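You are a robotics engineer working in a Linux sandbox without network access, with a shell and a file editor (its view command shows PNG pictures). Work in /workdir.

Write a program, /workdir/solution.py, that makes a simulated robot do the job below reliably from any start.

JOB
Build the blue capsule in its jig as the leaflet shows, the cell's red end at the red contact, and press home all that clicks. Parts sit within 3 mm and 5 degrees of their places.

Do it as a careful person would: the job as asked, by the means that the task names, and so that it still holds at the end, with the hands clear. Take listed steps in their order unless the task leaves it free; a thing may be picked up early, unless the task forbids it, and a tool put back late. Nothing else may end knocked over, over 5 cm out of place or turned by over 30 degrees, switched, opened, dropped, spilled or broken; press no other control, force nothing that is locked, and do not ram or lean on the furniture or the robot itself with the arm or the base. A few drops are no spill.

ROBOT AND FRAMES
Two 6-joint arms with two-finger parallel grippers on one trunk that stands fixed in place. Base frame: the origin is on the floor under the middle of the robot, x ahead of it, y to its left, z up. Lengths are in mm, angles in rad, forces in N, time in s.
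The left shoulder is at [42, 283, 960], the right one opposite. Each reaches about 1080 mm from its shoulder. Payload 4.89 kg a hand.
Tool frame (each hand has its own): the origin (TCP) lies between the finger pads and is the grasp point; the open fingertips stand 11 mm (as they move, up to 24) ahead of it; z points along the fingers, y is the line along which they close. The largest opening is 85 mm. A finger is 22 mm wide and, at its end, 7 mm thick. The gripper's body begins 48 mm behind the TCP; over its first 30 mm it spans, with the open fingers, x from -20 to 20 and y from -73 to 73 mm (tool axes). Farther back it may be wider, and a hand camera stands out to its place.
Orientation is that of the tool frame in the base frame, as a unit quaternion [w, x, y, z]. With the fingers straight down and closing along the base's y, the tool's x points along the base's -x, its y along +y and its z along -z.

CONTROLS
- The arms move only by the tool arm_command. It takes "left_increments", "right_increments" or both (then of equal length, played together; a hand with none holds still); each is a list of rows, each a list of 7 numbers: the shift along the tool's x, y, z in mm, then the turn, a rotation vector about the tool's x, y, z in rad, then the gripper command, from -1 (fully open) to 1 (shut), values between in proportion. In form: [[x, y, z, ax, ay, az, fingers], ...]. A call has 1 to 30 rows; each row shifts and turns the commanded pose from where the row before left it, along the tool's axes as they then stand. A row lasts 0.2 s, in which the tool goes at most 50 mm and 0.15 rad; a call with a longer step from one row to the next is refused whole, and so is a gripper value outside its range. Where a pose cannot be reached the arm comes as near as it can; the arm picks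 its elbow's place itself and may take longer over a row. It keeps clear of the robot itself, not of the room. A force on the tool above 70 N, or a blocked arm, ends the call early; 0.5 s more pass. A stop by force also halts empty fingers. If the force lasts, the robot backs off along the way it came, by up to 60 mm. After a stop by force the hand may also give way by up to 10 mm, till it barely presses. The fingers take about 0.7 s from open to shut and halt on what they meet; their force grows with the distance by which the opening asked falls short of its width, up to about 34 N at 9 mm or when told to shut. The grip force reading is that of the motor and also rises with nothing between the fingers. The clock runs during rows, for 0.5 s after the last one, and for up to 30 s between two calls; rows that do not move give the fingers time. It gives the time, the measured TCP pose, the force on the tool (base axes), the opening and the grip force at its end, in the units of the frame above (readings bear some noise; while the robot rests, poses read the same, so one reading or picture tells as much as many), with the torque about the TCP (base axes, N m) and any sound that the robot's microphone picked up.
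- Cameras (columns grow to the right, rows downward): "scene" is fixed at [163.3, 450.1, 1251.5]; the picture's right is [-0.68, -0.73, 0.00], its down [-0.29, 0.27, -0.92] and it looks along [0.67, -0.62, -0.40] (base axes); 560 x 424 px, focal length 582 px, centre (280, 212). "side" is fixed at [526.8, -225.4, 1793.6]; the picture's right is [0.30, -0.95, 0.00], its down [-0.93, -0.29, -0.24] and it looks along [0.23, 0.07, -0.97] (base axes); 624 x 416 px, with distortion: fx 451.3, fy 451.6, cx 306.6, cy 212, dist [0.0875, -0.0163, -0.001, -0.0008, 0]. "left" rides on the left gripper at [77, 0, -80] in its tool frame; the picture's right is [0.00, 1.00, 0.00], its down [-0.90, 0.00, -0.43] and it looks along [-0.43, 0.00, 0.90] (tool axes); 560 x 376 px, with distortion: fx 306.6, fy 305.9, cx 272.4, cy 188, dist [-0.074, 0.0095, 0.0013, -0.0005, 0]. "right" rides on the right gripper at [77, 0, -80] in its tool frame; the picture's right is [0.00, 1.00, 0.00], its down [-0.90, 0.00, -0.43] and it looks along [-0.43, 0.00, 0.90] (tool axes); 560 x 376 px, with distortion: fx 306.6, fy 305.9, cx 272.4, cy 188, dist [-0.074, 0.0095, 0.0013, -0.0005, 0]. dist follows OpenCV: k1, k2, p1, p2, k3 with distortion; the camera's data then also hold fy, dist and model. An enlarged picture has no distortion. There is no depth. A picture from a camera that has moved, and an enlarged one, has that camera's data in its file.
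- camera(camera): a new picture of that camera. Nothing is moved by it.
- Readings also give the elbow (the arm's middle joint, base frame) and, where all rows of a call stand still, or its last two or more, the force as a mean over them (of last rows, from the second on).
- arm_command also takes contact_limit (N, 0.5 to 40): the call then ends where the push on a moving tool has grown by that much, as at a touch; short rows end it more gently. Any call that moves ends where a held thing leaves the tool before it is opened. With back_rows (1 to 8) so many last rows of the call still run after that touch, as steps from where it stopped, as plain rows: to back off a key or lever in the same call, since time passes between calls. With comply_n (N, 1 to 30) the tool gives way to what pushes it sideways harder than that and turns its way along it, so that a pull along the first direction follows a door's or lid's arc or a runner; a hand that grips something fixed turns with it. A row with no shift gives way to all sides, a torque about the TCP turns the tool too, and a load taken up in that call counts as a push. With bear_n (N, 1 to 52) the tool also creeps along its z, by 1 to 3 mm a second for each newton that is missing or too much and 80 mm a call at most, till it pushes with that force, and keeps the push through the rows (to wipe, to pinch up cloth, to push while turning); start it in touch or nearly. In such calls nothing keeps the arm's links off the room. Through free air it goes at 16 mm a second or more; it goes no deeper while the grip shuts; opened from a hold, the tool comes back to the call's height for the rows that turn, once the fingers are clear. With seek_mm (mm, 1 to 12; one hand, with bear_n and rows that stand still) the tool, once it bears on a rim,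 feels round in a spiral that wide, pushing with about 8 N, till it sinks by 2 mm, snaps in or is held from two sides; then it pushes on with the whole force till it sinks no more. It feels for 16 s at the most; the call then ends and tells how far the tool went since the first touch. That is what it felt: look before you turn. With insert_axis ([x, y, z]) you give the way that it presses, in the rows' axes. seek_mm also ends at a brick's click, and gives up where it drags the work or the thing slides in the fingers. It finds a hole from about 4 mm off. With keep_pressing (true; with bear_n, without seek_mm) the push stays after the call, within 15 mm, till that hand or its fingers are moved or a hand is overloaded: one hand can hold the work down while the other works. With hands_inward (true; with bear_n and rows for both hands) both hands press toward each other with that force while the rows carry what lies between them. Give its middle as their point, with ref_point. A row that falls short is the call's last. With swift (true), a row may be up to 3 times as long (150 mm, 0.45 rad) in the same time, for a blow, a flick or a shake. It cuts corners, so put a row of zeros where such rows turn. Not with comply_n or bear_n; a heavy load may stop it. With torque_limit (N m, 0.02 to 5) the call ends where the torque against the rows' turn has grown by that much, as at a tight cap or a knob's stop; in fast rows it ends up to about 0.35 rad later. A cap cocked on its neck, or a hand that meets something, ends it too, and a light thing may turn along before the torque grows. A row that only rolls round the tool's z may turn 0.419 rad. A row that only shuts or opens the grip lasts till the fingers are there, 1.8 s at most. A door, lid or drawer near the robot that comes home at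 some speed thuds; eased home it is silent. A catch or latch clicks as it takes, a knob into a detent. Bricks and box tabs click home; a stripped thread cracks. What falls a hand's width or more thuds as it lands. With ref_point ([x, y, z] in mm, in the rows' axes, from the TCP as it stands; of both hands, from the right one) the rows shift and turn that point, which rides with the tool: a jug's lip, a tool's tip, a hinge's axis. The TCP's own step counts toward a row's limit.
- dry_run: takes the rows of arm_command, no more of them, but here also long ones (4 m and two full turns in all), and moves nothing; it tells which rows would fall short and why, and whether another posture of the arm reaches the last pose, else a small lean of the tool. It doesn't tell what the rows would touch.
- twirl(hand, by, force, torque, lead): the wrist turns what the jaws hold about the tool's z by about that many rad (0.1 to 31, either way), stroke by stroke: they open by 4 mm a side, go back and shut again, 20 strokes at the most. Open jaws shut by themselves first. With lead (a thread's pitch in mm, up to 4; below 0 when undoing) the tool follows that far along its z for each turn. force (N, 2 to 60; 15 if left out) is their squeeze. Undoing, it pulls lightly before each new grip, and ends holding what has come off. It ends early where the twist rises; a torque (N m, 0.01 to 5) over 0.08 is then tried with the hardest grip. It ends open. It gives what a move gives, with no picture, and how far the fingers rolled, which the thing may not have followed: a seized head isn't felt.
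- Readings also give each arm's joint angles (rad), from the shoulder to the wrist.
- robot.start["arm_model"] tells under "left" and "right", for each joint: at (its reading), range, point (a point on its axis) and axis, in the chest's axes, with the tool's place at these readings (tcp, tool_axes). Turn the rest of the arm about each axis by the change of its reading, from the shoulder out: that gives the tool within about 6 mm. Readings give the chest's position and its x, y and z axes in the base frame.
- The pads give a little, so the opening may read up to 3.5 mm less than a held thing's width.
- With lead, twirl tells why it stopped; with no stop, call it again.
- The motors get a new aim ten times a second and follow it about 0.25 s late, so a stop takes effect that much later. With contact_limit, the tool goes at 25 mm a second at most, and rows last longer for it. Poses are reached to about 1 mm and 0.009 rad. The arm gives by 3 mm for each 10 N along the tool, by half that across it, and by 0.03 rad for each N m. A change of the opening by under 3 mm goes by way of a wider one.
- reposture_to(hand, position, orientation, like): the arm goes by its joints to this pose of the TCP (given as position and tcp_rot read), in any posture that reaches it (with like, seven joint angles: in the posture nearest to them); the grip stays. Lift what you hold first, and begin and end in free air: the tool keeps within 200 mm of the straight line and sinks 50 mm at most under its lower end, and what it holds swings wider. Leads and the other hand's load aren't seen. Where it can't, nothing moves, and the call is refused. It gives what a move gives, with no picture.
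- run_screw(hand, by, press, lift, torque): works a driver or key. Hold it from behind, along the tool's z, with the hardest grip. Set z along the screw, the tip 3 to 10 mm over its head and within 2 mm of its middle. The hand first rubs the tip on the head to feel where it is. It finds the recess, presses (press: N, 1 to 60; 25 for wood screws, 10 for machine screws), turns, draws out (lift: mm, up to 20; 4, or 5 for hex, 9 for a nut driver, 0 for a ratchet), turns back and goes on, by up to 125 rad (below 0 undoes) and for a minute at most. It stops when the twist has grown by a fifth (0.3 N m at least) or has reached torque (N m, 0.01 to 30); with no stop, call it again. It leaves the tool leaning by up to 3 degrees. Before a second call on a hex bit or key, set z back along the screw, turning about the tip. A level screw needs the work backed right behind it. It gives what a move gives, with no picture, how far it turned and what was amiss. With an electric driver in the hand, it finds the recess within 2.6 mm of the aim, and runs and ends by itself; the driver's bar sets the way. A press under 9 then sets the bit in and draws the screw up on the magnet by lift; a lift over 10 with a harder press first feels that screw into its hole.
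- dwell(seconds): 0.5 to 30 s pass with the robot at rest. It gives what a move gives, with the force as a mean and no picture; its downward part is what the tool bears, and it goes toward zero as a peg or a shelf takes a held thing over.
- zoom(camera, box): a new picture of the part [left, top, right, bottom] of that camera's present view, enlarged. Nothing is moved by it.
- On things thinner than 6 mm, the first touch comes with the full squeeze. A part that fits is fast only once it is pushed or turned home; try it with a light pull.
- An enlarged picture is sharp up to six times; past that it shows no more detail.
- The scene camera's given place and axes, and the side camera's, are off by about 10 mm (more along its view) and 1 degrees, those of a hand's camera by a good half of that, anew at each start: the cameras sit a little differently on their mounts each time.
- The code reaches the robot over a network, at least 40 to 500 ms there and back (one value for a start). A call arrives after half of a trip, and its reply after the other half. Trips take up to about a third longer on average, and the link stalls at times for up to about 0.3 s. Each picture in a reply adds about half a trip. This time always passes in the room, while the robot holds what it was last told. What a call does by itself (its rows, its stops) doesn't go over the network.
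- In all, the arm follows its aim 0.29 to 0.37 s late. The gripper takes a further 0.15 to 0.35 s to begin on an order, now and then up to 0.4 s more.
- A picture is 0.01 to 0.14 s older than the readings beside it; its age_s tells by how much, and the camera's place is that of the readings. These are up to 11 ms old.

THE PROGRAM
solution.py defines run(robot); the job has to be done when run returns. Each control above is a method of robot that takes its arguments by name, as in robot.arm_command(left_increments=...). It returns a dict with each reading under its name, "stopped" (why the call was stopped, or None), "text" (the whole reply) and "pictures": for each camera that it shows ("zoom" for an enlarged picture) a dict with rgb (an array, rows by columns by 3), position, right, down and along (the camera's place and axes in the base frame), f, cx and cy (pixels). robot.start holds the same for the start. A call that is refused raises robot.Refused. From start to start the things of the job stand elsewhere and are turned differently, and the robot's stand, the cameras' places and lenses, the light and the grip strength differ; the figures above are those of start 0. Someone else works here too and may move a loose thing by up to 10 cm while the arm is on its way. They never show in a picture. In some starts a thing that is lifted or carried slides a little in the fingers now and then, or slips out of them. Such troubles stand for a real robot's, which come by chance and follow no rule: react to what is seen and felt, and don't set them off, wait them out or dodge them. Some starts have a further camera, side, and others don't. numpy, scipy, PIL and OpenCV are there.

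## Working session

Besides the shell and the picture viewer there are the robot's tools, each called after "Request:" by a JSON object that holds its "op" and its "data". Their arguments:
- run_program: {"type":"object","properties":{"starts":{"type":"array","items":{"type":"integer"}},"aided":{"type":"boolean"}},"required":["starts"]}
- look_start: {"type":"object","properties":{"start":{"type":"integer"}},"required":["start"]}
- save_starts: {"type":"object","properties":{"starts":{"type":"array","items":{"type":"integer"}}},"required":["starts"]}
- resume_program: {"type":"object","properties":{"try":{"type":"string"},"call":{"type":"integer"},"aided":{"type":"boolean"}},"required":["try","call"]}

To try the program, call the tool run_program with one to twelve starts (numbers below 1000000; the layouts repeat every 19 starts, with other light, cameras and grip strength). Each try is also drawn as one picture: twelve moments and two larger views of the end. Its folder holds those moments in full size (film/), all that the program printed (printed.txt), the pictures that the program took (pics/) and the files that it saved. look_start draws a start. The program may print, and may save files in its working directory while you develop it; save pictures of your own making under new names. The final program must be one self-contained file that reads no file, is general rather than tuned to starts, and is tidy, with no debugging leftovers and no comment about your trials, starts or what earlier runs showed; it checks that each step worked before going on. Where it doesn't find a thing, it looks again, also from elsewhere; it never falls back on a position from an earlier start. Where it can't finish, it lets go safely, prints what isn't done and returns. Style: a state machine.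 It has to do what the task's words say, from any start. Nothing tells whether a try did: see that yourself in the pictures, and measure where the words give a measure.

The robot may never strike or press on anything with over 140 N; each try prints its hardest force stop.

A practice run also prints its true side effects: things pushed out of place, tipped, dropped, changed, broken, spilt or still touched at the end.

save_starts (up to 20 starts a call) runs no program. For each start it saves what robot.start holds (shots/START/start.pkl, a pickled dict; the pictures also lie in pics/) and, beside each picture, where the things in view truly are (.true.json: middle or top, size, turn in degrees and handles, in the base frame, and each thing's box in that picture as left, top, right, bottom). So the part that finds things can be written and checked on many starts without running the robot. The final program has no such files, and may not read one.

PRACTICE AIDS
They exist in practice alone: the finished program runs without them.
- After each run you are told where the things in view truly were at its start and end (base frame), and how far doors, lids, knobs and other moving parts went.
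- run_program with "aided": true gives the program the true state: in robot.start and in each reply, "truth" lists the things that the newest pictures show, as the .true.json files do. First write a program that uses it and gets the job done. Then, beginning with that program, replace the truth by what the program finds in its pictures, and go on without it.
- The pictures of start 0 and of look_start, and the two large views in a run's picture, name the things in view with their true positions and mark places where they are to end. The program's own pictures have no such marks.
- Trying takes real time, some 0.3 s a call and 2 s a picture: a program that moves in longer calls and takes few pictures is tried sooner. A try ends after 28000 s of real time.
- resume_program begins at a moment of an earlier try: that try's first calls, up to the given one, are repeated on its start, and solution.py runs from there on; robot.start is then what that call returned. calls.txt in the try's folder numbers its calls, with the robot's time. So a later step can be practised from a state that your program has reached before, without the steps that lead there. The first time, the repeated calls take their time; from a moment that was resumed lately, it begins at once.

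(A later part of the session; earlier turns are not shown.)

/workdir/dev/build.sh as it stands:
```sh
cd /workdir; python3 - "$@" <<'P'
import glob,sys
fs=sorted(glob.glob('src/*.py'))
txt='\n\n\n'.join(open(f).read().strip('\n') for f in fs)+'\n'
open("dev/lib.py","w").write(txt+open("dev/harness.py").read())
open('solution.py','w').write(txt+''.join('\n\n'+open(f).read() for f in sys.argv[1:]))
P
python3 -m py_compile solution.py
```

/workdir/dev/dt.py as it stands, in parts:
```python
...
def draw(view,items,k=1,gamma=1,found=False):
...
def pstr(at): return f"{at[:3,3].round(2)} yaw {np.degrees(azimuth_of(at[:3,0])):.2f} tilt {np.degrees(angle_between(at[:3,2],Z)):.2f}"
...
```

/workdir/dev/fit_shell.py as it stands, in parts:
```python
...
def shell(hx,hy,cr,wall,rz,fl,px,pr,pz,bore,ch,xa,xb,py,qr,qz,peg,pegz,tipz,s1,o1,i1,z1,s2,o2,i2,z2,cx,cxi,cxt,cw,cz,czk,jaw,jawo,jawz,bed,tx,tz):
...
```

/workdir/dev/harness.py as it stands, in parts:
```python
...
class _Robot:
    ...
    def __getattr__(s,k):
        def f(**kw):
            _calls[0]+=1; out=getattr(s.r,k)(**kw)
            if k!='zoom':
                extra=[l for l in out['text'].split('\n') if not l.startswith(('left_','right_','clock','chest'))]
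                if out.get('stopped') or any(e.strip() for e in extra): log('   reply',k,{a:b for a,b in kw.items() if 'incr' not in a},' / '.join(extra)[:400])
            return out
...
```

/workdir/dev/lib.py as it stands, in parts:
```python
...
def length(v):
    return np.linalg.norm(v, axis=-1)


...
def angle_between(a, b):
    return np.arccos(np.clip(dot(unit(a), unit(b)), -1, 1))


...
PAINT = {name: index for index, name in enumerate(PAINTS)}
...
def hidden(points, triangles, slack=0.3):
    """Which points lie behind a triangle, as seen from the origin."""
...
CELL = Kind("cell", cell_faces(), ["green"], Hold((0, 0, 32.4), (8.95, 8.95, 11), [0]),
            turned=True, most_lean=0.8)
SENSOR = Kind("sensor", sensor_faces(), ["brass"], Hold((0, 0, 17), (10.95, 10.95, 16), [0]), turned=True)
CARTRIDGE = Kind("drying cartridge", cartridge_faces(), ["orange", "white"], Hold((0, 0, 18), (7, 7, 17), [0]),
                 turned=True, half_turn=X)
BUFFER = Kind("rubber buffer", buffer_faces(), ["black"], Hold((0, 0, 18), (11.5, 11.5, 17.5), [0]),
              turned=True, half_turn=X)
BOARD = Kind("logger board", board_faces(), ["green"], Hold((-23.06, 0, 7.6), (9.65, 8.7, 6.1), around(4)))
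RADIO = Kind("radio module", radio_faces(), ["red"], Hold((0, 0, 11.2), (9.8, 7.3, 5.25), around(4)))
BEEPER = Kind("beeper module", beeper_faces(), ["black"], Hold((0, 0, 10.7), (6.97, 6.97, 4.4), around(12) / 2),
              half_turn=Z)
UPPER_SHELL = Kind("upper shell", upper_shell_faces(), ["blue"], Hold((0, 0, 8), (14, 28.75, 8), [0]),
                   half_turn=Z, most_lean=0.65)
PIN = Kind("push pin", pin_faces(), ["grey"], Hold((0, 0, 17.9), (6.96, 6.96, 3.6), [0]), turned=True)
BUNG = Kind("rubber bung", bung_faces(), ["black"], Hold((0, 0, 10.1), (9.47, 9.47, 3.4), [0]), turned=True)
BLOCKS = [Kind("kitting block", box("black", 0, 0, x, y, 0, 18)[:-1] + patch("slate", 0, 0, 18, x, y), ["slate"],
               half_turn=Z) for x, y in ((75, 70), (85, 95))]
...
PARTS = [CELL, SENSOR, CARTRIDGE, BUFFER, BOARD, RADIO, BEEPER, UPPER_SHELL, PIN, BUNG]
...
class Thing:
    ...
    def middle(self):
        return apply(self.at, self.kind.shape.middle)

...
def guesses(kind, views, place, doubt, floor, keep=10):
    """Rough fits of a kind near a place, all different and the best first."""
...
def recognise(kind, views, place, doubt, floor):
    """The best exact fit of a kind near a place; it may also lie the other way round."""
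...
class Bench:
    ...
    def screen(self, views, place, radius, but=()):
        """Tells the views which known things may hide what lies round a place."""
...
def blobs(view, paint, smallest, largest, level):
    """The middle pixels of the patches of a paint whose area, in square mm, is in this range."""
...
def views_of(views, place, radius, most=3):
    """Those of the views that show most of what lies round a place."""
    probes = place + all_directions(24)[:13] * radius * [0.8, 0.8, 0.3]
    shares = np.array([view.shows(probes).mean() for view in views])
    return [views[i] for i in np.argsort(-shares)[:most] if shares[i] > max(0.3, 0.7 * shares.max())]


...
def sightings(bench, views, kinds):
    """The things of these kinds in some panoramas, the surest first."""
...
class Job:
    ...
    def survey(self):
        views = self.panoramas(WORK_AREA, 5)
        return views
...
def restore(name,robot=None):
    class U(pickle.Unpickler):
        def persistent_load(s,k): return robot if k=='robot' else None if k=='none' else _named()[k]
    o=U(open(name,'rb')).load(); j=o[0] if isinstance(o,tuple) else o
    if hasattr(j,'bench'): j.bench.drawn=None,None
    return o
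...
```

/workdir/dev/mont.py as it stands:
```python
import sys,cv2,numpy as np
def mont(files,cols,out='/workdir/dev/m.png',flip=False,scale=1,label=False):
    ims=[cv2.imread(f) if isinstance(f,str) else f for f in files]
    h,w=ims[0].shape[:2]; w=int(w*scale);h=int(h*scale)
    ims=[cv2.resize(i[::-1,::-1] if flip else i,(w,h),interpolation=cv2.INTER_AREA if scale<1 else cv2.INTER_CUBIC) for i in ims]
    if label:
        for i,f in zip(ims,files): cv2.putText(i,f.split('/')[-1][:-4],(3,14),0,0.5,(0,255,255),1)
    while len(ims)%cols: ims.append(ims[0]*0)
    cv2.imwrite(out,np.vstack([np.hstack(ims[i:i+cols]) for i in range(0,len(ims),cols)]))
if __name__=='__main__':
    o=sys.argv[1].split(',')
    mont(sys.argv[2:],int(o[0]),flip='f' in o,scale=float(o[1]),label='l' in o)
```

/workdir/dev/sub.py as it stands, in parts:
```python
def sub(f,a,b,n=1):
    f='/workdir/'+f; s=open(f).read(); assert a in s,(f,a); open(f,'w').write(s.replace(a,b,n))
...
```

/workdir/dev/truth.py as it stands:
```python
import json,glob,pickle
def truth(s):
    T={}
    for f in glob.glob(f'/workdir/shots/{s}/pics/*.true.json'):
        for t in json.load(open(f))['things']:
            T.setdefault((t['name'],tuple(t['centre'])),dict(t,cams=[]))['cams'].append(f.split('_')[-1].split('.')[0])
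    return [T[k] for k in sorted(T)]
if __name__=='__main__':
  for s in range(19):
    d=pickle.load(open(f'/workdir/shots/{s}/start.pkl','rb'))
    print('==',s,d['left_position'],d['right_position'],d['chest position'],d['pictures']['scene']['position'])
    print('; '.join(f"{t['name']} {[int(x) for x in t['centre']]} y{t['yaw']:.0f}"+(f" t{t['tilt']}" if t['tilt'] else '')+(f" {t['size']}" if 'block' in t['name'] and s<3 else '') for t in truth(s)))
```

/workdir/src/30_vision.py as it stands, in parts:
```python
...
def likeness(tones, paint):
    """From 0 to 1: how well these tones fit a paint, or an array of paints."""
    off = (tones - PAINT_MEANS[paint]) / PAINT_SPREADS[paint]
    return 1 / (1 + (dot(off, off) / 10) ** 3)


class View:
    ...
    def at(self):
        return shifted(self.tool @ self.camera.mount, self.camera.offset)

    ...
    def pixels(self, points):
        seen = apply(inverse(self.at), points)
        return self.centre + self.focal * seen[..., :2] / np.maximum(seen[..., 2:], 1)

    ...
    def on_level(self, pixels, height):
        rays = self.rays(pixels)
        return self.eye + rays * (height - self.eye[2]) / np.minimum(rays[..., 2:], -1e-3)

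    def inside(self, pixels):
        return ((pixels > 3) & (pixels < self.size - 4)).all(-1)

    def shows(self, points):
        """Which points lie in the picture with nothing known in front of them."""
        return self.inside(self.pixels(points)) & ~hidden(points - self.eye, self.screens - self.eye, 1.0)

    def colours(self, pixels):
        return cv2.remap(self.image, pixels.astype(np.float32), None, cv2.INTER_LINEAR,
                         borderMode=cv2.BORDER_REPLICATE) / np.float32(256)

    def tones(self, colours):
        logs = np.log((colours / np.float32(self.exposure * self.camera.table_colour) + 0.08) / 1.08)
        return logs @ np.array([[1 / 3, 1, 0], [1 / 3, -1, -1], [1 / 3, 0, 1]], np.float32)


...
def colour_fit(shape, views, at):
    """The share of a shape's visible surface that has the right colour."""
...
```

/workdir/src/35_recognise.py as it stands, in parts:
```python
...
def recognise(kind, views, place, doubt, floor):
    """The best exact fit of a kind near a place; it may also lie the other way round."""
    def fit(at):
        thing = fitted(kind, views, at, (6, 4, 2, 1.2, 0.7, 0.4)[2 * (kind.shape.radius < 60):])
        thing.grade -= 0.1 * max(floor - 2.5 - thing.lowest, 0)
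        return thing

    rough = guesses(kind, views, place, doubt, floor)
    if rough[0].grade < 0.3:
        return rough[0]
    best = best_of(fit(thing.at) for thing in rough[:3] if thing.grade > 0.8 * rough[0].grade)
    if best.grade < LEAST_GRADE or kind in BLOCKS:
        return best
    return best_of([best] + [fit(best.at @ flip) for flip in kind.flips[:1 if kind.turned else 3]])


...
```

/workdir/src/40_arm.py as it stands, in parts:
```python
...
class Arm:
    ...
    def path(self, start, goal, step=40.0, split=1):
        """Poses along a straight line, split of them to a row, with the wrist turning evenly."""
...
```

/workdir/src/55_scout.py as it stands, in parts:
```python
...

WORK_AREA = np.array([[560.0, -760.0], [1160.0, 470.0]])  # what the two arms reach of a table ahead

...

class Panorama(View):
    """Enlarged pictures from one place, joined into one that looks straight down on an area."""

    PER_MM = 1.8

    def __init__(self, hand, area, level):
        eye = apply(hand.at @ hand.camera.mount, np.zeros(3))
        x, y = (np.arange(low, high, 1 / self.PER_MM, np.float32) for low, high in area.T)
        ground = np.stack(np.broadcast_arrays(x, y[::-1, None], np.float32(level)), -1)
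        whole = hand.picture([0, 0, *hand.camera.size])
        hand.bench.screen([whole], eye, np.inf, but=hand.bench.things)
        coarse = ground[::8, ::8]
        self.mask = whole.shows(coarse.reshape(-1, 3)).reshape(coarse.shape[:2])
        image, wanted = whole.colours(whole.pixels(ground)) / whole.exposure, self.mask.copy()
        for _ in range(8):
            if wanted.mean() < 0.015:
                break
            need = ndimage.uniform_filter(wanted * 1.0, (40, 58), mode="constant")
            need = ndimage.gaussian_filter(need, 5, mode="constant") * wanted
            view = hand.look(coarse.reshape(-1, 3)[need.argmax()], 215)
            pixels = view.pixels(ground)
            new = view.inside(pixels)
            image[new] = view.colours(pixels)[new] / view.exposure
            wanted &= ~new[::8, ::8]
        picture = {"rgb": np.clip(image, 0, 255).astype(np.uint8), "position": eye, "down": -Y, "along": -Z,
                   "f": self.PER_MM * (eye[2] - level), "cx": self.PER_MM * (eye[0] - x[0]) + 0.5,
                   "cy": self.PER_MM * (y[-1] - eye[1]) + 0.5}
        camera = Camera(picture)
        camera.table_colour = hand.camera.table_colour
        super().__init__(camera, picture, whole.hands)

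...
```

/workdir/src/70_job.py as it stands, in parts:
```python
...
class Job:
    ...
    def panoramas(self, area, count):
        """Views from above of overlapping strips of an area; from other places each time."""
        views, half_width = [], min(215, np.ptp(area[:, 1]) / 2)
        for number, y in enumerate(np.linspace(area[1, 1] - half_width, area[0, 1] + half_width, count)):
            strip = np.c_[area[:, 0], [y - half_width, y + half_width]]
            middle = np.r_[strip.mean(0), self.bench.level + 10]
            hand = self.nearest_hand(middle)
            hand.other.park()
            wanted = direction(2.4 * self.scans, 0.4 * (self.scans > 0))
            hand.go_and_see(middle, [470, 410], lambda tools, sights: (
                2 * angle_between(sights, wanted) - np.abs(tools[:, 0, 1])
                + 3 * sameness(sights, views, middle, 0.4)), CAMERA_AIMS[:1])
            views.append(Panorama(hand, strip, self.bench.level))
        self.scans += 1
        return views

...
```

```bash
cd /workdir; cat runs/011_start1/log.txt | cut -c1-300 | tail -8; head -5 runs/011_start1/calls.txt; cat > dev/t6.py <<'E'
from dt import *
from truth import truth
N={'rubber buffer':BUFFER,'brass sensor':SENSOR,'drying cartridge':CARTRIDGE,'green cell':CELL,'beeper module':BEEPER,'push pin':PIN,'rubber bung':BUNG,'radio module':RADIO,'logger board':BOARD,'upper shell':UPPER_SHELL}
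for d in sys.argv[1:]:
    j,V=restore(d+'/survey.pkl'); b=j.bench; b.unseen=0; b.things=b.things[:2]; t=time.time()
    for kinds in (BLOCKS+[UPPER_SHELL],[BOARD,CELL],[BUFFER,SENSOR,CARTRIDGE,RADIO,BUNG,BEEPER,PIN]):
        b.things+=sightings(b,V,kinds)
    print(d,'t %.1f'%(time.time()-t),pstr(j.shell.at))
    T=[t for t in truth(int(d.split('start')[1])%19) if t['name']!='lower shell']; out=[]
    for th in b.things[2:]:
        m=[t for t in T if (N.get(t['name']) is th.kind or t['name']==th.kind.name) and length(th.middle-t['centre'])<6]
        if m: T.remove(m[0]); dt=np.degrees(angle_between(th.at[:3,2],Z))-m[0]['tilt']; out.append(f"{th.kind.name.split()[-1 if 'module' not in th.kind.name else 0]} {th.grade:.2f}/{length(th.middle-m[0]['centre']):.1f}"+(f' TILT{dt:.0f}' if abs(dt)>8 and th.kind is not CELL and not(th.kind in(BUFFER,CARTRIDGE) and abs(dt)>172) else ''))
        else: out.append(f'FALSE {th.kind.name} {th.grade:.2f} {th.middle.round()}')
    print('; '.join(out)); 
    if T: print('   MISSED',[(t['name'],t['centre']) for t in T])
b.screen(V,np.zeros(3),np.inf,but=b.things)
mont([draw(v,[(t.kind.shape,t.at) for t in b.things]) for v in V],2,scale=.7)
E
python3 dev/t6.py runs/011_start1
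```

```text
[48] [811.4 -95.6 779.3] yaw 88.0 tilt 0.0 [(array([-1.27,  1.63,  3.57]), array([ 3.1 , -0.05, 46.79])), (array([-2.81, -1.07,  1.82]), array([ 3.96, -0.35, 32.03]))] 8.24
[49]    reply arm_command {} left joints allow a turn about the tool's z of: [4.363, -1.571]
[57]    reply arm_command {} left joints allow a turn about the tool's z of: [5.061, -0.873]
[65]    reply arm_command {} left joints allow a turn about the tool's z of: [5.061, -1.047]
[66]    reply arm_command {} right joints allow a turn about the tool's z of: [1.047, -5.061]
[74]    reply arm_command {} right joints allow a turn about the tool's z of: [1.222, -4.712]
[83]    reply arm_command {} right joints allow a turn about the tool's z of: [1.571, -4.538]
[91] 11.79 302224
1 3.0 s arm_command
2 5.4 s arm_command
3 8.8 s arm_command
4 9.2 s zoom
5 11.8 s arm_command
runs/011_start1 t 52.7 [811.44 -95.65 779.35] yaw 87.95 tilt 0.00
FALSE upper shell 0.99 [ 919. -422.  799.]; FALSE kitting block 0.83 [ 696. -334.  796.]; FALSE kitting block 0.67 [790. 172. 780.]; FALSE cell 0.84 [896.  56. 780.]; FALSE beeper module 0.91 [843. 181. 783.]; FALSE beeper module 0.86 [573. 150. 797.]; FALSE rubber buffer 0.82 [697.  56. 790.]; FALSE push pin 0.78 [ 722. -462.  799.]; FALSE rubber bung 0.78 [ 930. -233.  795.]; FALSE beeper module 0.71 [ 933. -177.  795.]; FALSE rubber buffer 0.71 [824. 295. 795.]; FALSE rubber bung 0.65 [ 575. -203.  792.]; FALSE rubber buffer 0.60 [1030. -712.  792.]; FALSE beeper module 0.60 [849. 207. 799.]; FALSE push pin 0.59 [710. -63. 784.]; FALSE push pin 0.53 [1109. -543.  779.]; FALSE rubber bung 0.51 [1037. -708.  780.]; FALSE drying cartridge 0.51 [ 589. -297.  789.]; FALSE rubber bung 0.48 [845. 217. 787.]; FALSE push pin 0.47 [ 586. -328.  776.]; FALSE radio module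 0.46 [923. -27. 793.]; FALSE sensor 0.46 [781. 287. 801.]; FALSE push pin 0.45 [595. 214. 782.]; FALSE push pin 0.45 [1130. -461.  793.]; FALSE push pin 0.44 [ 616. -322.  803.]; FALSE radio module 0.43 [930. -32. 782.]; FALSE rubber buffer 0.43 [582.  91. 790.]; FALSE drying cartridge 0.41 [803.  38. 801.]; FALSE push pin 0.41 [ 607. -328.  795.]; FALSE rubber buffer 0.40 [ 583. -152.  790.]; FALSE push pin 0.40 [ 594. -320.  780.]
   MISSED [('beeper module', [928.0, -176.0, 748.0]), ('brass sensor', [775.0, 289.0, 757.0]), ('drying cartridge', [800.0, 38.0, 758.0]), ('green cell', [892.0, 56.0, 749.0]), ('kitting block', [691.0, -332.0, 749.0]), ('kitting block', [787.0, 172.0, 749.0]), ('logger board', [624.0, -292.0, 765.0]), ('push pin', [706.0, -63.0, 751.0]), ('push pin', [716.0, -460.0, 751.0]), ('radio module', [922.0, -28.0, 748.0]), ('rubber buffer', [694.0, 57.0, 758.0]), ('rubber buffer', [820.0, 296.0, 758.0]), ('rubber bung', [925.0, -233.0, 747.0]), ('upper shell', [914.0, -421.0, 753.0])]
```

View /workdir/dev/m.png

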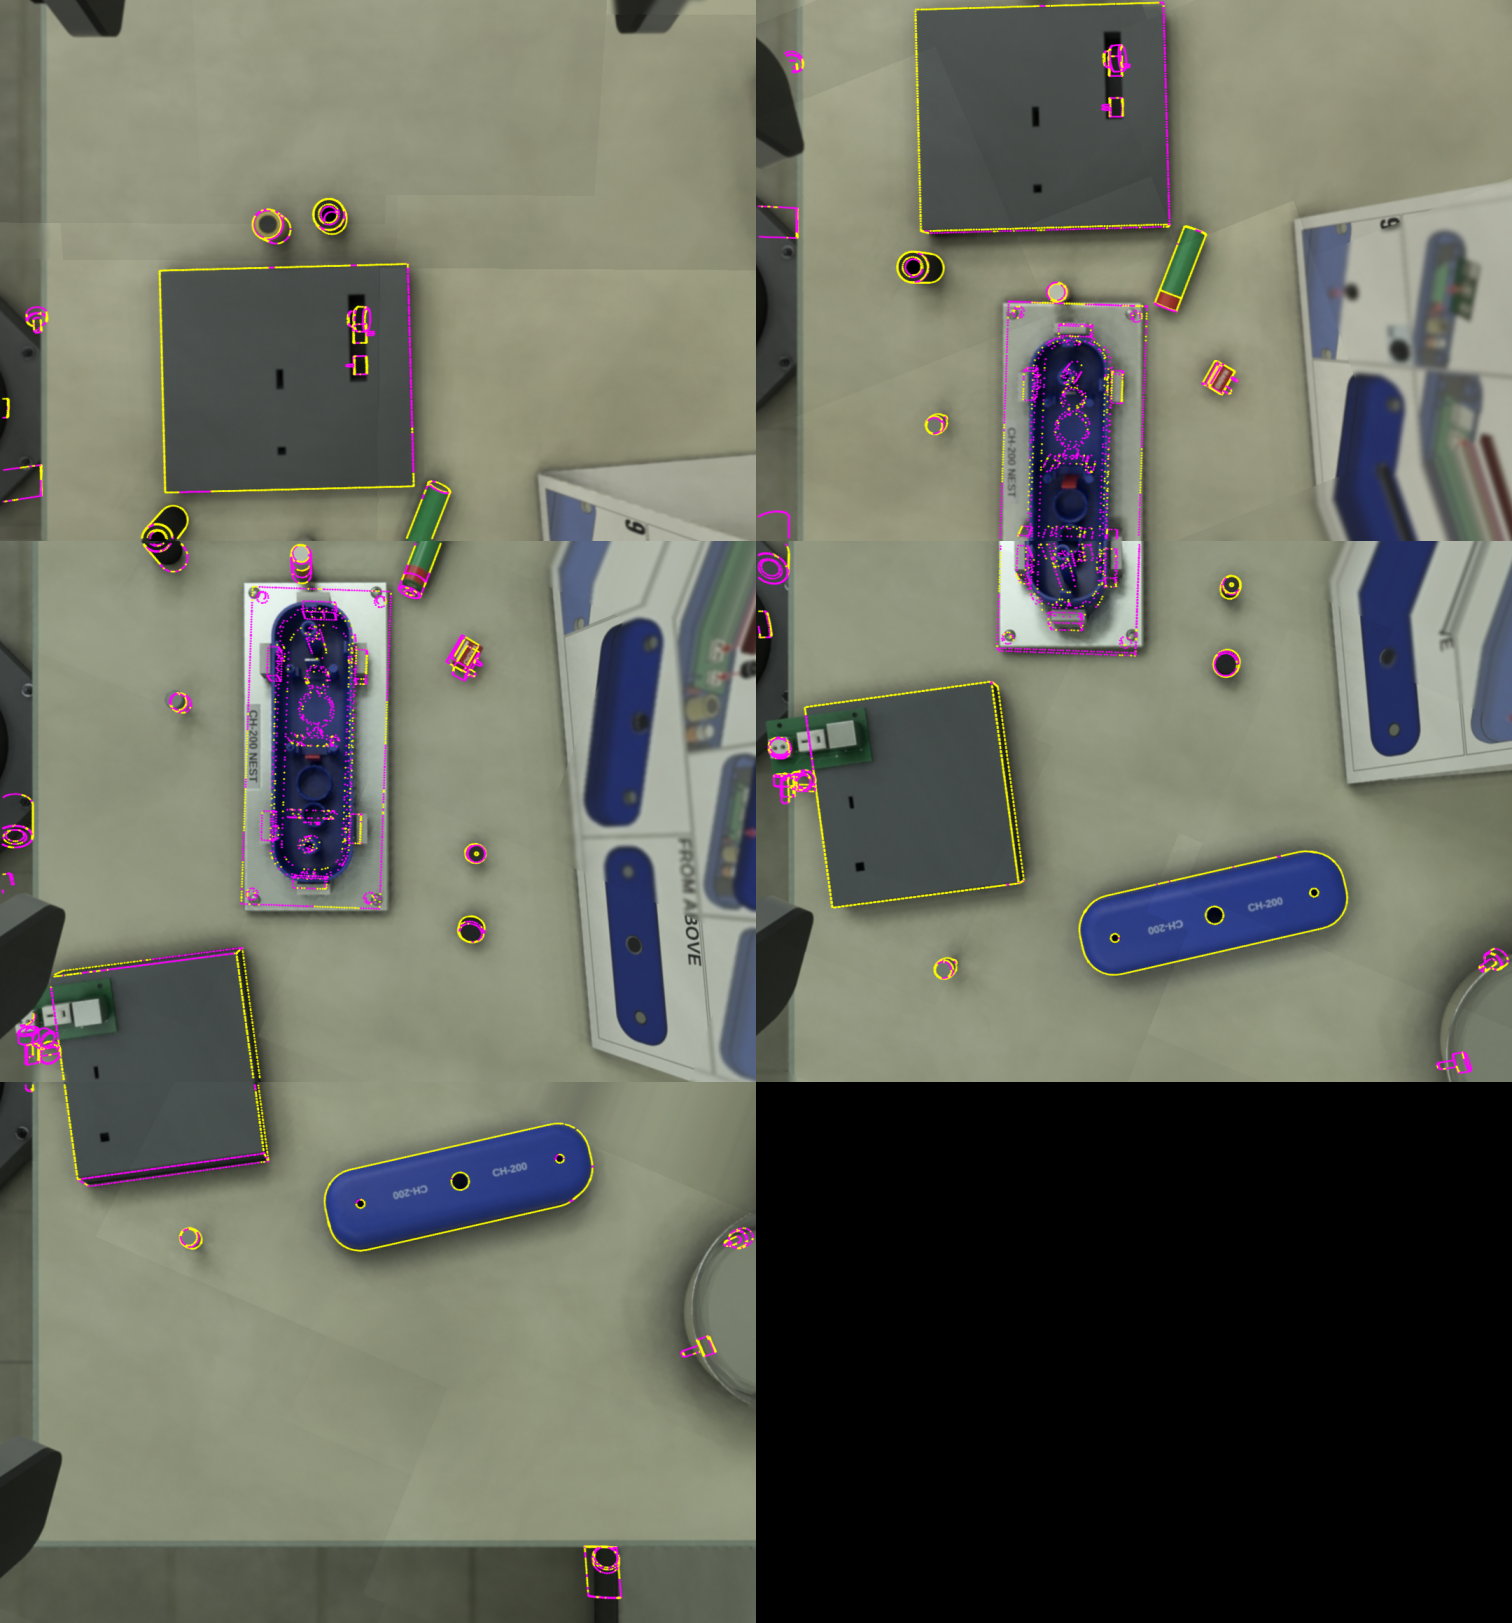

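```bash
cd /workdir && grep -v "allow a turn" runs/011_start1/log.txt | cut -c1-200; python3 - <<'E'
import sys; sys.path.insert(0,'dev')
from sub import *
sub('src/30_vision.py','''        return self.inside(self.pixels(points)) & ~hidden(points - self.eye, self.screens - self.eye, 1.0)
''','''        pixels = self.pixels(points)
        a, b, c = self.pixels(self.screens.reshape(-1, 3)).reshape(-1, 3, 2).transpose(1, 0, 2)
        near = ((np.minimum(np.minimum(a, b), c) < pixels.max(0, initial=0))
                & (np.maximum(np.maximum(a, b), c) > pixels.min(0, initial=np.inf))).all(1)
        return self.inside(pixels) & ~hidden(points - self.eye, self.screens[near] - self.eye, 1.0)
''')
sub('src/35_recognise.py','kind in BLOCKS:','kind not in PARTS:')
sub('src/55_scout.py','''        self.mask = whole.shows(coarse.reshape(-1, 3)).reshape(coarse.shape[:2])
        image, wanted = whole.colours(whole.pixels(ground)) / whole.exposure, self.mask.copy()
''','''        image = whole.colours(whole.pixels(ground))
        self.mask = whole.shows(coarse.reshape(-1, 3)).reshape(coarse.shape[:2])
        table = likeness(whole.tones(image[::8, ::8]) * np.float32([0.8, 1, 1]), PAINT["table"]) > 0.5
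        table = ndimage.binary_opening(table & self.mask, iterations=2)
        self.mask &= ndimage.binary_dilation(convex(table), iterations=4)
        self.table = coarse[table]
        image, wanted = image / whole.exposure, self.mask.copy()
''')
sub('src/55_scout.py','''class Panorama(''','''def convex(mask):
    filled = mask.astype(np.uint8)
    if mask.any():
        cv2.fillConvexPoly(filled, cv2.convexHull(cv2.findNonZero(filled)), 1)
    return filled > 0


class Panorama(''')
sub('dev/harness.py',"'clock','chest'))]","'clock','chest','left joints','right joints'))]")
sub('src/70_job.py','''        views, half_width = [], min(215, np.ptp(area[:, 1]) / 2)
        for number, y in enumerate(np.linspace(area[1, 1] - half_width, area[0, 1] + half_width, count)):
''','''        views, half_width = [], min(225, np.ptp(area[:, 1]) / 2)
        for y in np.linspace(area[1, 1] - half_width, area[0, 1] + half_width, count):
''')
sub('src/55_scout.py','[[560.0, -760.0], [1160.0, 470.0]]','[[540.0, -760.0], [1160.0, 470.0]]')
E
bash dev/build.sh dev/harness.py dev/collect3.py
```

```text
[11] [810.7 -98.7 790. ] yaw 85.7 tilt 155.0 0.37 3.75
[48] [811.4 -95.6 779.3] yaw 88.0 tilt 0.0 [(array([-1.27,  1.63,  3.57]), array([ 3.1 , -0.05, 46.79])), (array([-2.81, -1.07,  1.82]), array([ 3.96, -0.35, 32.03]))] 8.24
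[91] 11.79 302224
```

Request:
{"op": "run_program", "data": {"starts": [1,4,13,16]}}

```text
start 1: the program ran to its end; ended at 153 s after 92 calls; force stops 0; side effects: none; picture: runs/012_start1/film.png
truly, at the start (base frame, mm): rubber buffer middle [820.0, 296.0, 758.0], turned -39.0 degrees; rubber buffer middle [694.0, 57.0, 758.0], turned -89.0 degrees; brass sensor middle [775.0, 289.0, 757.0], turned -112.0 degrees; drying cartridge middle [800.0, 38.0, 758.0], turned -95.0 degrees; logger board middle [624.0, -292.0, 765.0], turned -172.0 degrees; green cell middle [892.0, 56.0, 749.0], turned -111.0 degrees; radio module middle [922.0, -28.0, 748.0], turned -120.0 degrees; beeper module middle [928.0, -176.0, 748.0], turned -76.0 degrees; upper shell middle [914.0, -421.0, 753.0], turned -167.0 degrees; push pin middle [706.0, -63.0, 751.0], turned 147.0 degrees; push pin middle [716.0, -460.0, 751.0], turned -176.0 degrees; rubber bung middle [925.0, -233.0, 747.0], turned 73.0 degrees; kitting block middle [691.0, -332.0, 749.0], turned -82.0 degrees; kitting block middle [787.0, 172.0, 749.0], turned -89.0 degrees; lower shell middle [808.0, -95.0, 771.0], turned -90.0 degrees
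truly, at the end (base frame, mm): rubber buffer middle [820.0, 296.0, 758.0], turned -39.0 degrees; rubber buffer middle [694.0, 57.0, 758.0], turned -89.0 degrees; brass sensor middle [775.0, 289.0, 757.0], turned -112.0 degrees; drying cartridge middle [800.0, 38.0, 758.0], turned -95.0 degrees; logger board middle [624.0, -292.0, 765.0], turned -172.0 degrees; green cell middle [892.0, 56.0, 749.0], turned -111.0 degrees; radio module middle [922.0, -28.0, 748.0], turned -120.0 degrees; beeper module middle [928.0, -176.0, 748.0], turned -76.0 degrees; upper shell middle [914.0, -421.0, 753.0], turned -167.0 degrees; push pin middle [706.0, -63.0, 751.0], turned 147.0 degrees; push pin middle [716.0, -460.0, 751.0], turned -176.0 degrees; rubber bung middle [925.0, -233.0, 747.0], turned 73.0 degrees

start 4: the program ran to its end; ended at 166 s after 96 calls; force stops 0; side effects: none; picture: runs/012_start4/film.png
truly, at the start (base frame, mm): rubber buffer middle [915.0, -7.0, 758.0], turned -173.0 degrees; rubber buffer middle [915.0, -53.0, 758.0], turned 140.0 degrees; brass sensor middle [794.0, -6.0, 757.0], turned -57.0 degrees; drying cartridge middle [677.0, 122.0, 758.0], turned 174.0 degrees; logger board middle [627.0, -341.0, 747.0], turned 68.0 degrees; green cell middle [633.0, 6.0, 749.0], turned 49.0 degrees; radio module middle [883.0, -138.0, 748.0], turned -17.0 degrees; beeper module middle [819.0, -523.0, 748.0], turned -38.0 degrees; upper shell middle [881.0, -388.0, 753.0], turned -103.0 degrees; push pin middle [878.0, 203.0, 756.0], turned 164.0 degrees; push pin middle [714.0, -486.0, 751.0], turned 160.0 degrees; rubber bung middle [621.0, -436.0, 747.0], turned -150.0 degrees; kitting block middle [738.0, -390.0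, 749.0], turned -90.0 degrees; kitting block middle [838.0, 113.0, 749.0], turned -88.0 degrees; lower shell middle [808.0, -145.0, 771.0], turned -90.0 degrees
truly, at the end (base frame, mm): rubber buffer middle [915.0, -7.0, 758.0], turned -173.0 degrees; rubber buffer middle [915.0, -53.0, 758.0], turned 140.0 degrees; brass sensor middle [794.0, -6.0, 757.0], turned -57.0 degrees; drying cartridge middle [677.0, 122.0, 758.0], turned 174.0 degrees; logger board middle [627.0, -341.0, 747.0], turned 68.0 degrees; green cell middle [633.0, 6.0, 749.0], turned 49.0 degrees; radio module middle [883.0, -138.0, 748.0], turned -17.0 degrees; beeper module middle [819.0, -523.0, 748.0], turned -38.0 degrees; upper shell middle [881.0, -388.0, 753.0], turned -103.0 degrees; push pin middle [878.0, 203.0, 756.0], turned 164.0 degrees; push pin middle [714.0, -486.0, 751.0], turned 160.0 degrees; rubber bung middle [621.0, -436.0, 747.0], turned -150.0 degrees; kitting block middle [738.0, -390.0, 749.0], turned -90.0 degrees

start 13: the program ran to its end; ended at 116 s after 92 calls; force stops 0; side effects: none; picture: runs/012_start13/film.png
truly, at the start (base frame, mm): rubber buffer middle [802.0, 114.0, 776.0], turned 37.0 degrees; rubber buffer middle [853.0, 118.0, 776.0], turned 65.0 degrees; brass sensor middle [735.0, 58.0, 751.0], turned 115.0 degrees; drying cartridge middle [721.0, 165.0, 776.0], turned 144.0 degrees; logger board middle [752.0, -414.0, 765.0], turned -70.0 degrees; green cell middle [938.0, -88.0, 753.0], turned -21.0 degrees; radio module middle [984.0, -29.0, 748.0], turned 141.0 degrees; beeper module middle [793.0, -149.0, 748.0], turned -151.0 degrees; upper shell middle [920.0, -399.0, 753.0], turned 64.0 degrees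; push pin middle [686.0, -213.0, 751.0], turned -140.0 degrees; push pin middle [800.0, -263.0, 750.0], turned 134.0 degrees; rubber bung middle [755.0, -492.0, 747.0], turned -162.0 degrees; kitting block middle [744.0, -387.0, 749.0], turned -89.0 degrees; lower shell middle [858.0, -145.0, 771.0], turned -90.0 degrees; kitting block middle [816.0, 160.0, 749.0], turned -65.0 degrees
truly, at the end (base frame, mm): rubber buffer middle [802.0, 114.0, 776.0], turned 37.0 degrees; rubber buffer middle [853.0, 118.0, 776.0], turned 65.0 degrees; brass sensor middle [735.0, 58.0, 751.0], turned 115.0 degrees; drying cartridge middle [721.0, 165.0, 776.0], turned 144.0 degrees; logger board middle [752.0, -414.0, 765.0], turned -70.0 degrees; green cell middle [938.0, -88.0, 753.0], turned -21.0 degrees; radio module middle [984.0, -29.0, 748.0], turned 141.0 degrees; beeper module middle [793.0, -149.0, 748.0], turned -151.0 degrees; upper shell middle [920.0, -399.0, 753.0], turned 64.0 degrees; push pin middle [686.0, -213.0, 751.0], turned -140.0 degrees; push pin middle [800.0, -263.0, 750.0], turned 134.0 degrees; rubber bung middle [755.0, -492.0, 747.0], turned -162.0 degrees; kitting block middle [744.0, -387.0, 749.0], turned -89.0 degrees

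start 16: the program ran to its end; ended at 130 s after 88 calls; force stops 0; side effects: none; picture: runs/012_start16/film.png
truly, at the start (base frame, mm): rubber buffer middle [735.0, -122.0, 758.0], turned -135.0 degrees; rubber buffer middle [1039.0, -260.0, 758.0], turned -10.0 degrees; brass sensor middle [875.0, 165.0, 757.0], turned -18.0 degrees; drying cartridge middle [819.0, 121.0, 758.0], turned 49.0 degrees; logger board middle [866.0, -434.0, 763.0], turned -178.0 degrees; green cell middle [794.0, -143.0, 749.0], turned 127.0 degrees; radio module middle [900.0, -92.0, 748.0], turned -69.0 degrees; beeper module middle [733.0, -579.0, 760.0], turned -20.0 degrees; upper shell middle [986.0, -635.0, 753.0], turned -142.0 degrees; push pin middle [763.0, -381.0, 751.0], turned -116.0 degrees; push pin middle [764.0, -245.0, 751.0], turned -155.0 degrees; rubber bung middle [937.0, -492.0, 747.0], turned 51.0 degrees; kitting block middle [792.0, -500.0, 749.0], turned -88.0 degrees; lower shell middle [908.0, -245.0, 771.0], turned -90.0 degrees; kitting block middle [888.0, 20.0, 749.0], turned -90.0 degrees
truly, at the end (base frame, mm): rubber buffer middle [735.0, -122.0, 758.0], turned -135.0 degrees; rubber buffer middle [1039.0, -260.0, 758.0], turned -10.0 degrees; brass sensor middle [875.0, 165.0, 757.0], turned -18.0 degrees; drying cartridge middle [819.0, 121.0, 758.0], turned 49.0 degrees; logger board middle [866.0, -434.0, 763.0], turned -178.0 degrees; green cell middle [794.0, -143.0, 749.0], turned 127.0 degrees; radio module middle [900.0, -92.0, 748.0], turned -69.0 degrees; beeper module middle [733.0, -579.0, 760.0], turned -20.0 degrees; upper shell middle [986.0, -635.0, 753.0], turned -142.0 degrees; push pin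 middle [763.0, -381.0, 751.0], turned -116.0 degrees; push pin middle [764.0, -245.0, 751.0], turned -155.0 degrees; rubber bung middle [937.0, -492.0, 747.0], turned 51.0 degrees; kitting block middle [792.0, -500.0, 749.0], turned -88.0 degrees
```

```bash
cd /workdir; cat runs/012_*/log.txt | cut -c1-200; export OMP_NUM_THREADS=1; python3 -m cProfile -o /tmp/p dev/t6.py runs/012_*; python3 -c "
import pstats; pstats.Stats('/tmp/p').sort_stats('tottime').print_stats(8)" | tail -12 | cut -c1-150
```

```text
[11] [810.9 -98.2 744.8] yaw -89.4 tilt 0.9 0.51 3.05
[48] [808.6 -95.9 747.8] yaw -90.0 tilt 0.0 [(array([-0.9 ,  1.48,  3.74]), array([ 0.01, -0.01,  0.  ])), (array([-2.81, -0.8 ,  1.6 ]), array([ 1.11, -0.59,  0.24]))] 8.34
[92] 12.00 296400
[11] [ 857.9 -156.9  746.2] yaw -91.0 tilt 3.6 0.53 3.23
[48] [ 857.6 -146.1  748.1] yaw -90.1 tilt 0.0 [(array([ 3.3 , -1.59, -1.25]), array([0.  , 0.02, 0.  ])), (array([1.55, 1.24, 9.29]), array([ 0.09, -1.2 ,  0.56]))] 8.06
[92] 11.58 301732
[11] [ 908.8 -244.5  738.7] yaw -90.5 tilt 2.2 0.61 2.44
[48] [ 908.  -244.4  748. ] yaw -90.1 tilt 0.0 [(array([ 0.4 ,  3.67, -8.34]), array([0.01, 0.01, 0.  ])), (array([ 1.93, -3.02,  5.3 ]), array([-0.29,  1.25,  0.66]))] 7.42
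[88] 10.66 305432
[11] [ 805.5 -152.2  741.9] yaw -88.7 tilt 1.9 0.51 3.34
[48] [ 806.9 -145.2  747.8] yaw -90.0 tilt 0.0 [(array([ 6.07, -2.19, 12.75]), array([-0.03, -0.01,  0.  ])), (array([ 3.1 , -0.7 ,  9.55]), array([-1.15, -0.22,  0.49]))] 8.66
[96] 12.61 300844
runs/012_start1 t 41.7 [808.56 -95.85 747.8 ] yaw -89.96 tilt 0.00
shell 0.96/1.2; block 0.80/0.6; block 0.80/2.0; cell 0.81/1.8; FALSE rubber buffer 0.84 [1026. -709.  755.]; buffer 0.80/1.0; pin 0.80/1.8; bung 0.78/1.2; pin 0.76/1.2; buffer 0.75/3.0; beeper 0.73/1.0; radio 0.64/0.6; FALSE beeper module 0.63 [846. 176. 759.]; cartridge 0.58/1.5; FALSE drying cartridge 0.55 [ 617. -293.  757.]; FALSE beeper module 0.55 [584.  87. 749.]; FALSE rubber bung 0.54 [841. 214. 752.]; FALSE push pin 0.54 [1087. -507.  752.]; FALSE push pin 0.51 [1095. -549.  752.]; FALSE push pin 0.51 [ 620. -322.  772.]; FALSE push pin 0.50 [1141. -580.  750.]; sensor 0.49/1.4 TILT177; FALSE radio module 0.48 [882.  28. 754.]; FALSE beeper module 0.48 [842. 230. 757.]; FALSE drying cartridge 0.44 [ 631. -294.  777.]; FALSE push pin 0.44 [1126. -456.  757.]; FALSE push pin 0.44 [ 600. -156.  765.]; FALSE push pin 0.44 [774. 268. 754.]; FALSE drying cartridge 0.44 [1124. -574.  757.]; FALSE push pin 0.43 [ 598. -326.  750.]; FALSE push pin 0.43 [ 756. -275.  756.]; FALSE push pin 0.43 [592. -36. 749.]; FALSE drying cartridge 0.41 [1112. -564.  758.]; FALSE push pin 0.41 [788. 275. 754.]
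   MISSED [('logger board', [624.0, -292.0, 765.0])]
runs/012_start13 t 33.8 [ 857.62 -146.07  748.06] yaw -90.12 tilt 0.00
shell 0.99/0.8; block 0.89/0.4; block 0.85/1.3; cell 0.85/0.8; bung 0.82/0.6; FALSE rubber buffer 0.80 [1044. -755.  762.]; pin 0.78/2.6; buffer 0.78/1.9; buffer 0.76/1.7; sensor 0.74/1.5; beeper 0.66/1.1; radio 0.64/0.8; cartridge 0.56/1.0; pin 0.54/5.6 TILT-24; FALSE radio module 0.54 [961. -99. 750.]; FALSE push pin 0.54 [590. -32. 765.]; FALSE beeper module 0.53 [ 693. -339.  757.]; FALSE rubber bung 0.53 [858. 200. 751.]; FALSE rubber bung 0.53 [ 588. -261.  750.]; FALSE rubber buffer 0.52 [595. 135. 765.]; FALSE beeper module 0.50 [859. 185. 752.]; FALSE push pin 0.50 [576. -23. 749.]; FALSE rubber bung 0.50 [846. 227. 750.]; FALSE drying cartridge 0.49 [ 812. -159.  762.]; FALSE beeper module 0.47 [842. 223. 773.]; FALSE beeper module 0.47 [596. 189. 759.]; FALSE drying cartridge 0.44 [ 813. -126.  771.]; FALSE beeper module 0.44 [ 593. -252.  745.]; FALSE beeper module 0.44 [1039. -735.  769.]; FALSE drying cartridge 0.44 [ 760. -436.  756.]; FALSE push pin 0.43 [ 589. -162.  748.]; FALSE beeper module 0.43 [592.  88. 764.]; FALSE push pin 0.43 [874. 253. 771.]; FALSE push pin 0.41 [ 704. -468.  756.]; FALSE beeper module 0.41 [598. -50. 754.]
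   MISSED [('logger board', [752.0, -414.0, 765.0])]
runs/012_start16 t 28.1 [ 907.98 -244.4   748.02] yaw -90.08 tilt 0.00
shell 0.99/1.4; block 0.96/0.9; block 0.64/1.2; FALSE kitting block 0.60 [864.  29. 760.]; cell 0.80/0.7; board 0.76/0.7; FALSE rubber buffer 0.86 [932.  65. 752.]; buffer 0.83/0.3; bung 0.79/1.6; buffer 0.77/1.0; FALSE rubber buffer 0.74 [932.  32. 755.]; pin 0.72/1.6; pin 0.69/2.4; FALSE beeper module 0.69 [ 750. -452.  758.]; beeper 0.66/4.6; FALSE beeper module 0.56 [936.  53. 769.]; cartridge 0.55/2.3; sensor 0.53/1.5; FALSE push pin 0.50 [774. 354. 752.]; FALSE drying cartridge 0.50 [ 860. -232.  763.]; FALSE push pin 0.46 [ 806. -570.  755.]; FALSE beeper module 0.46 [942.  77. 758.]; FALSE push pin 0.45 [823. 350. 748.]; radio 0.45/1.1 TILT9; FALSE drying cartridge 0.43 [ 860. -260.  772.]; FALSE drying cartridge 0.43 [ 766. -384.  770.]; FALSE beeper module 0.43 [937.  25. 772.]; FALSE radio module 0.42 [ 777. -117.  754.]; FALSE push pin 0.42 [ 842. -577.  769.]
runs/012_start4 t 33.1 [ 806.86 -145.16  747.81] yaw -90.02 tilt 0.00
shell 0.99/1.4; block 0.94/1.5; block 0.89/0.9; cell 0.83/1.8; board 0.67/1.4; buffer 0.81/1.5; FALSE rubber buffer 0.80 [1023. -754.  761.]; bung 0.80/1.7; buffer 0.79/1.5; pin 0.71/2.4; FALSE beeper module 0.62 [893. 129. 780.]; beeper 0.61/1.4; FALSE beeper module 0.59 [893. 163. 766.]; radio 0.56/1.6; FALSE beeper module 0.55 [ 688. -342.  757.]; pin 0.53/1.9; FALSE push pin 0.51 [1136. -630.  748.]; FALSE drying cartridge 0.49 [ 640. -317.  759.]; FALSE push pin 0.48 [1125. -506.  755.]; FALSE push pin 0.47 [792.  -7. 765.]; FALSE drying cartridge 0.47 [ 761. -168.  759.]; FALSE beeper module 0.46 [588. 189. 756.]; FALSE drying cartridge 0.46 [ 631. -361.  781.]; FALSE push pin 0.46 [1087. -585.  755.]; FALSE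 drying cartridge 0.45 [ 762. -125.  763.]; cartridge 0.44/1.4; FALSE drying cartridge 0.44 [1101. -609.  765.]; FALSE rubber bung 0.43 [891. 121. 757.]; FALSE drying cartridge 0.43 [ 607. -340.  762.]; FALSE drying cartridge 0.41 [ 761. -145.  759.]
   MISSED [('brass sensor', [794.0, -6.0, 757.0])]

   ncalls  tottime  percall  cumtime  percall filename:lineno(function)
    17216   12.651    0.001   33.370    0.002 /workdir/dev/lib.py:814(scores)
   358745    8.083    0.000    8.759    0.000 /workdir/dev/lib.py:61(apply)
  1122742    7.869    0.000    7.869    0.000 {method 'reduce' of 'numpy.ufunc' objects}
    86080    7.473    0.000   11.100    0.000 /workdir/dev/lib.py:818(<genexpr>)
    70126    7.340    0.000   10.498    0.000 /workdir/dev/lib.py:588(likeness)
    75820    7.255    0.000   13.784    0.000 /workdir/dev/lib.py:622(pixels)
   295706    7.222    0.000    7.222    0.000 {built-in method numpy._core._multiarray_umath.c_einsum}
    20171    4.551    0.000   21.100    0.001 /workdir/dev/lib.py:637(shows)
```

```bash
cd /workdir && cat > dev/t7.py <<'E'
from dt import *
ims=[]
for d,K,p in [(1,BOARD,[624,-292,765]),(13,BOARD,[752,-414,765]),(4,SENSOR,[794,-6,757]),(1,SENSOR,[775,289,757]),(4,CARTRIDGE,[677,122,758]),(16,RADIO,[900,-92,748]),(16,BUFFER,[932,65,752]),(13,PIN,[800,-263,750]),(4,PIN,[878,203,756]),(16,BEEPER,[733,-579,760])]:
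    j,V=restore(f'runs/012_start{d}/survey.pkl'); b=j.bench; b.unseen=0; p=np.array(p,float)
    b.screen(V,p,100); ch=views_of(V,p,K.shape.radius); g=guesses(K,ch,p,10,740); r=recognise(K,ch,p,10,740)
    print(d,K.name,len(ch),'%.2f'%g[0].grade,pstr(r.at),'%.2f col %.2f'%(r.grade,colour_fit(K.shape,ch,r.at)),[[x.round() for x in v.on_level(blobs(v,K.paints[0],50,9000,740),760) if length(x-p)<40] for v in ch])
    for v in (ch*2)[:2]:
        c=v.pixels(p); h=int(K.shape.radius*1.8+22)
        for im in (draw(v,[],3,.7),draw(v,[(K.shape,r.at)],3,.7)): ims.append(cv2.resize(cv2.getRectSubPix(im,(6*h,6*h),tuple(c*3)),(220,220)))
mont(ims,8)
E
python3 dev/t7.py
```

```text
1 logger board 1 0.63 [ 622.99 -292.44  756.8 ] yaw 8.46 tilt 178.15 0.67 col 0.70 [[array([ 625., -293.,  760.])]]
13 logger board 2 0.64 [ 751.9  -413.77  757.06] yaw -69.39 tilt 0.55 0.77 col 0.96 [[array([ 753., -414.,  760.])], [array([ 754., -417.,  760.])]]
4 sensor 2 0.34 [792.24  -5.59 739.81] yaw 20.35 tilt 1.11 0.27 col 0.47 [[array([795.,  -5., 760.]), array([791.,  -8., 760.])], [array([796., -13., 760.])]]
1 sensor 1 0.62 [773.83 288.06 768.81] yaw -73.24 tilt 177.03 0.13 col 0.70 [[array([775., 288., 760.])]]
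4 drying cartridge 2 0.46 [675.91 121.79 739.83] yaw 163.97 tilt 1.10 0.47 col 0.80 [[], []]
16 radio module 2 0.42 [899.24 -89.79 739.92] yaw -67.95 tilt 8.81 0.44 col 0.62 [[array([899., -89., 760.])], [array([900., -92., 760.])]]
16 rubber buffer 2 0.27 [949.49  68.26 757.31] yaw 122.96 tilt 102.39 0.27 col 0.53 [[array([942.,  57., 760.])], [array([943.,  51., 760.])]]
13 push pin 2 0.38 [ 793.01 -262.73  742.72] yaw 38.11 tilt 37.64 0.70 col 0.98 [[], []]
4 push pin 2 0.46 [878.31 199.65 744.79] yaw 62.54 tilt 13.05 0.54 col 0.80 [[], []]
16 beeper module 1 0.56 [ 733.98 -577.41  754.77] yaw 147.66 tilt 3.52 0.67 col 0.73 [[array([ 739., -577.,  760.])]]
```

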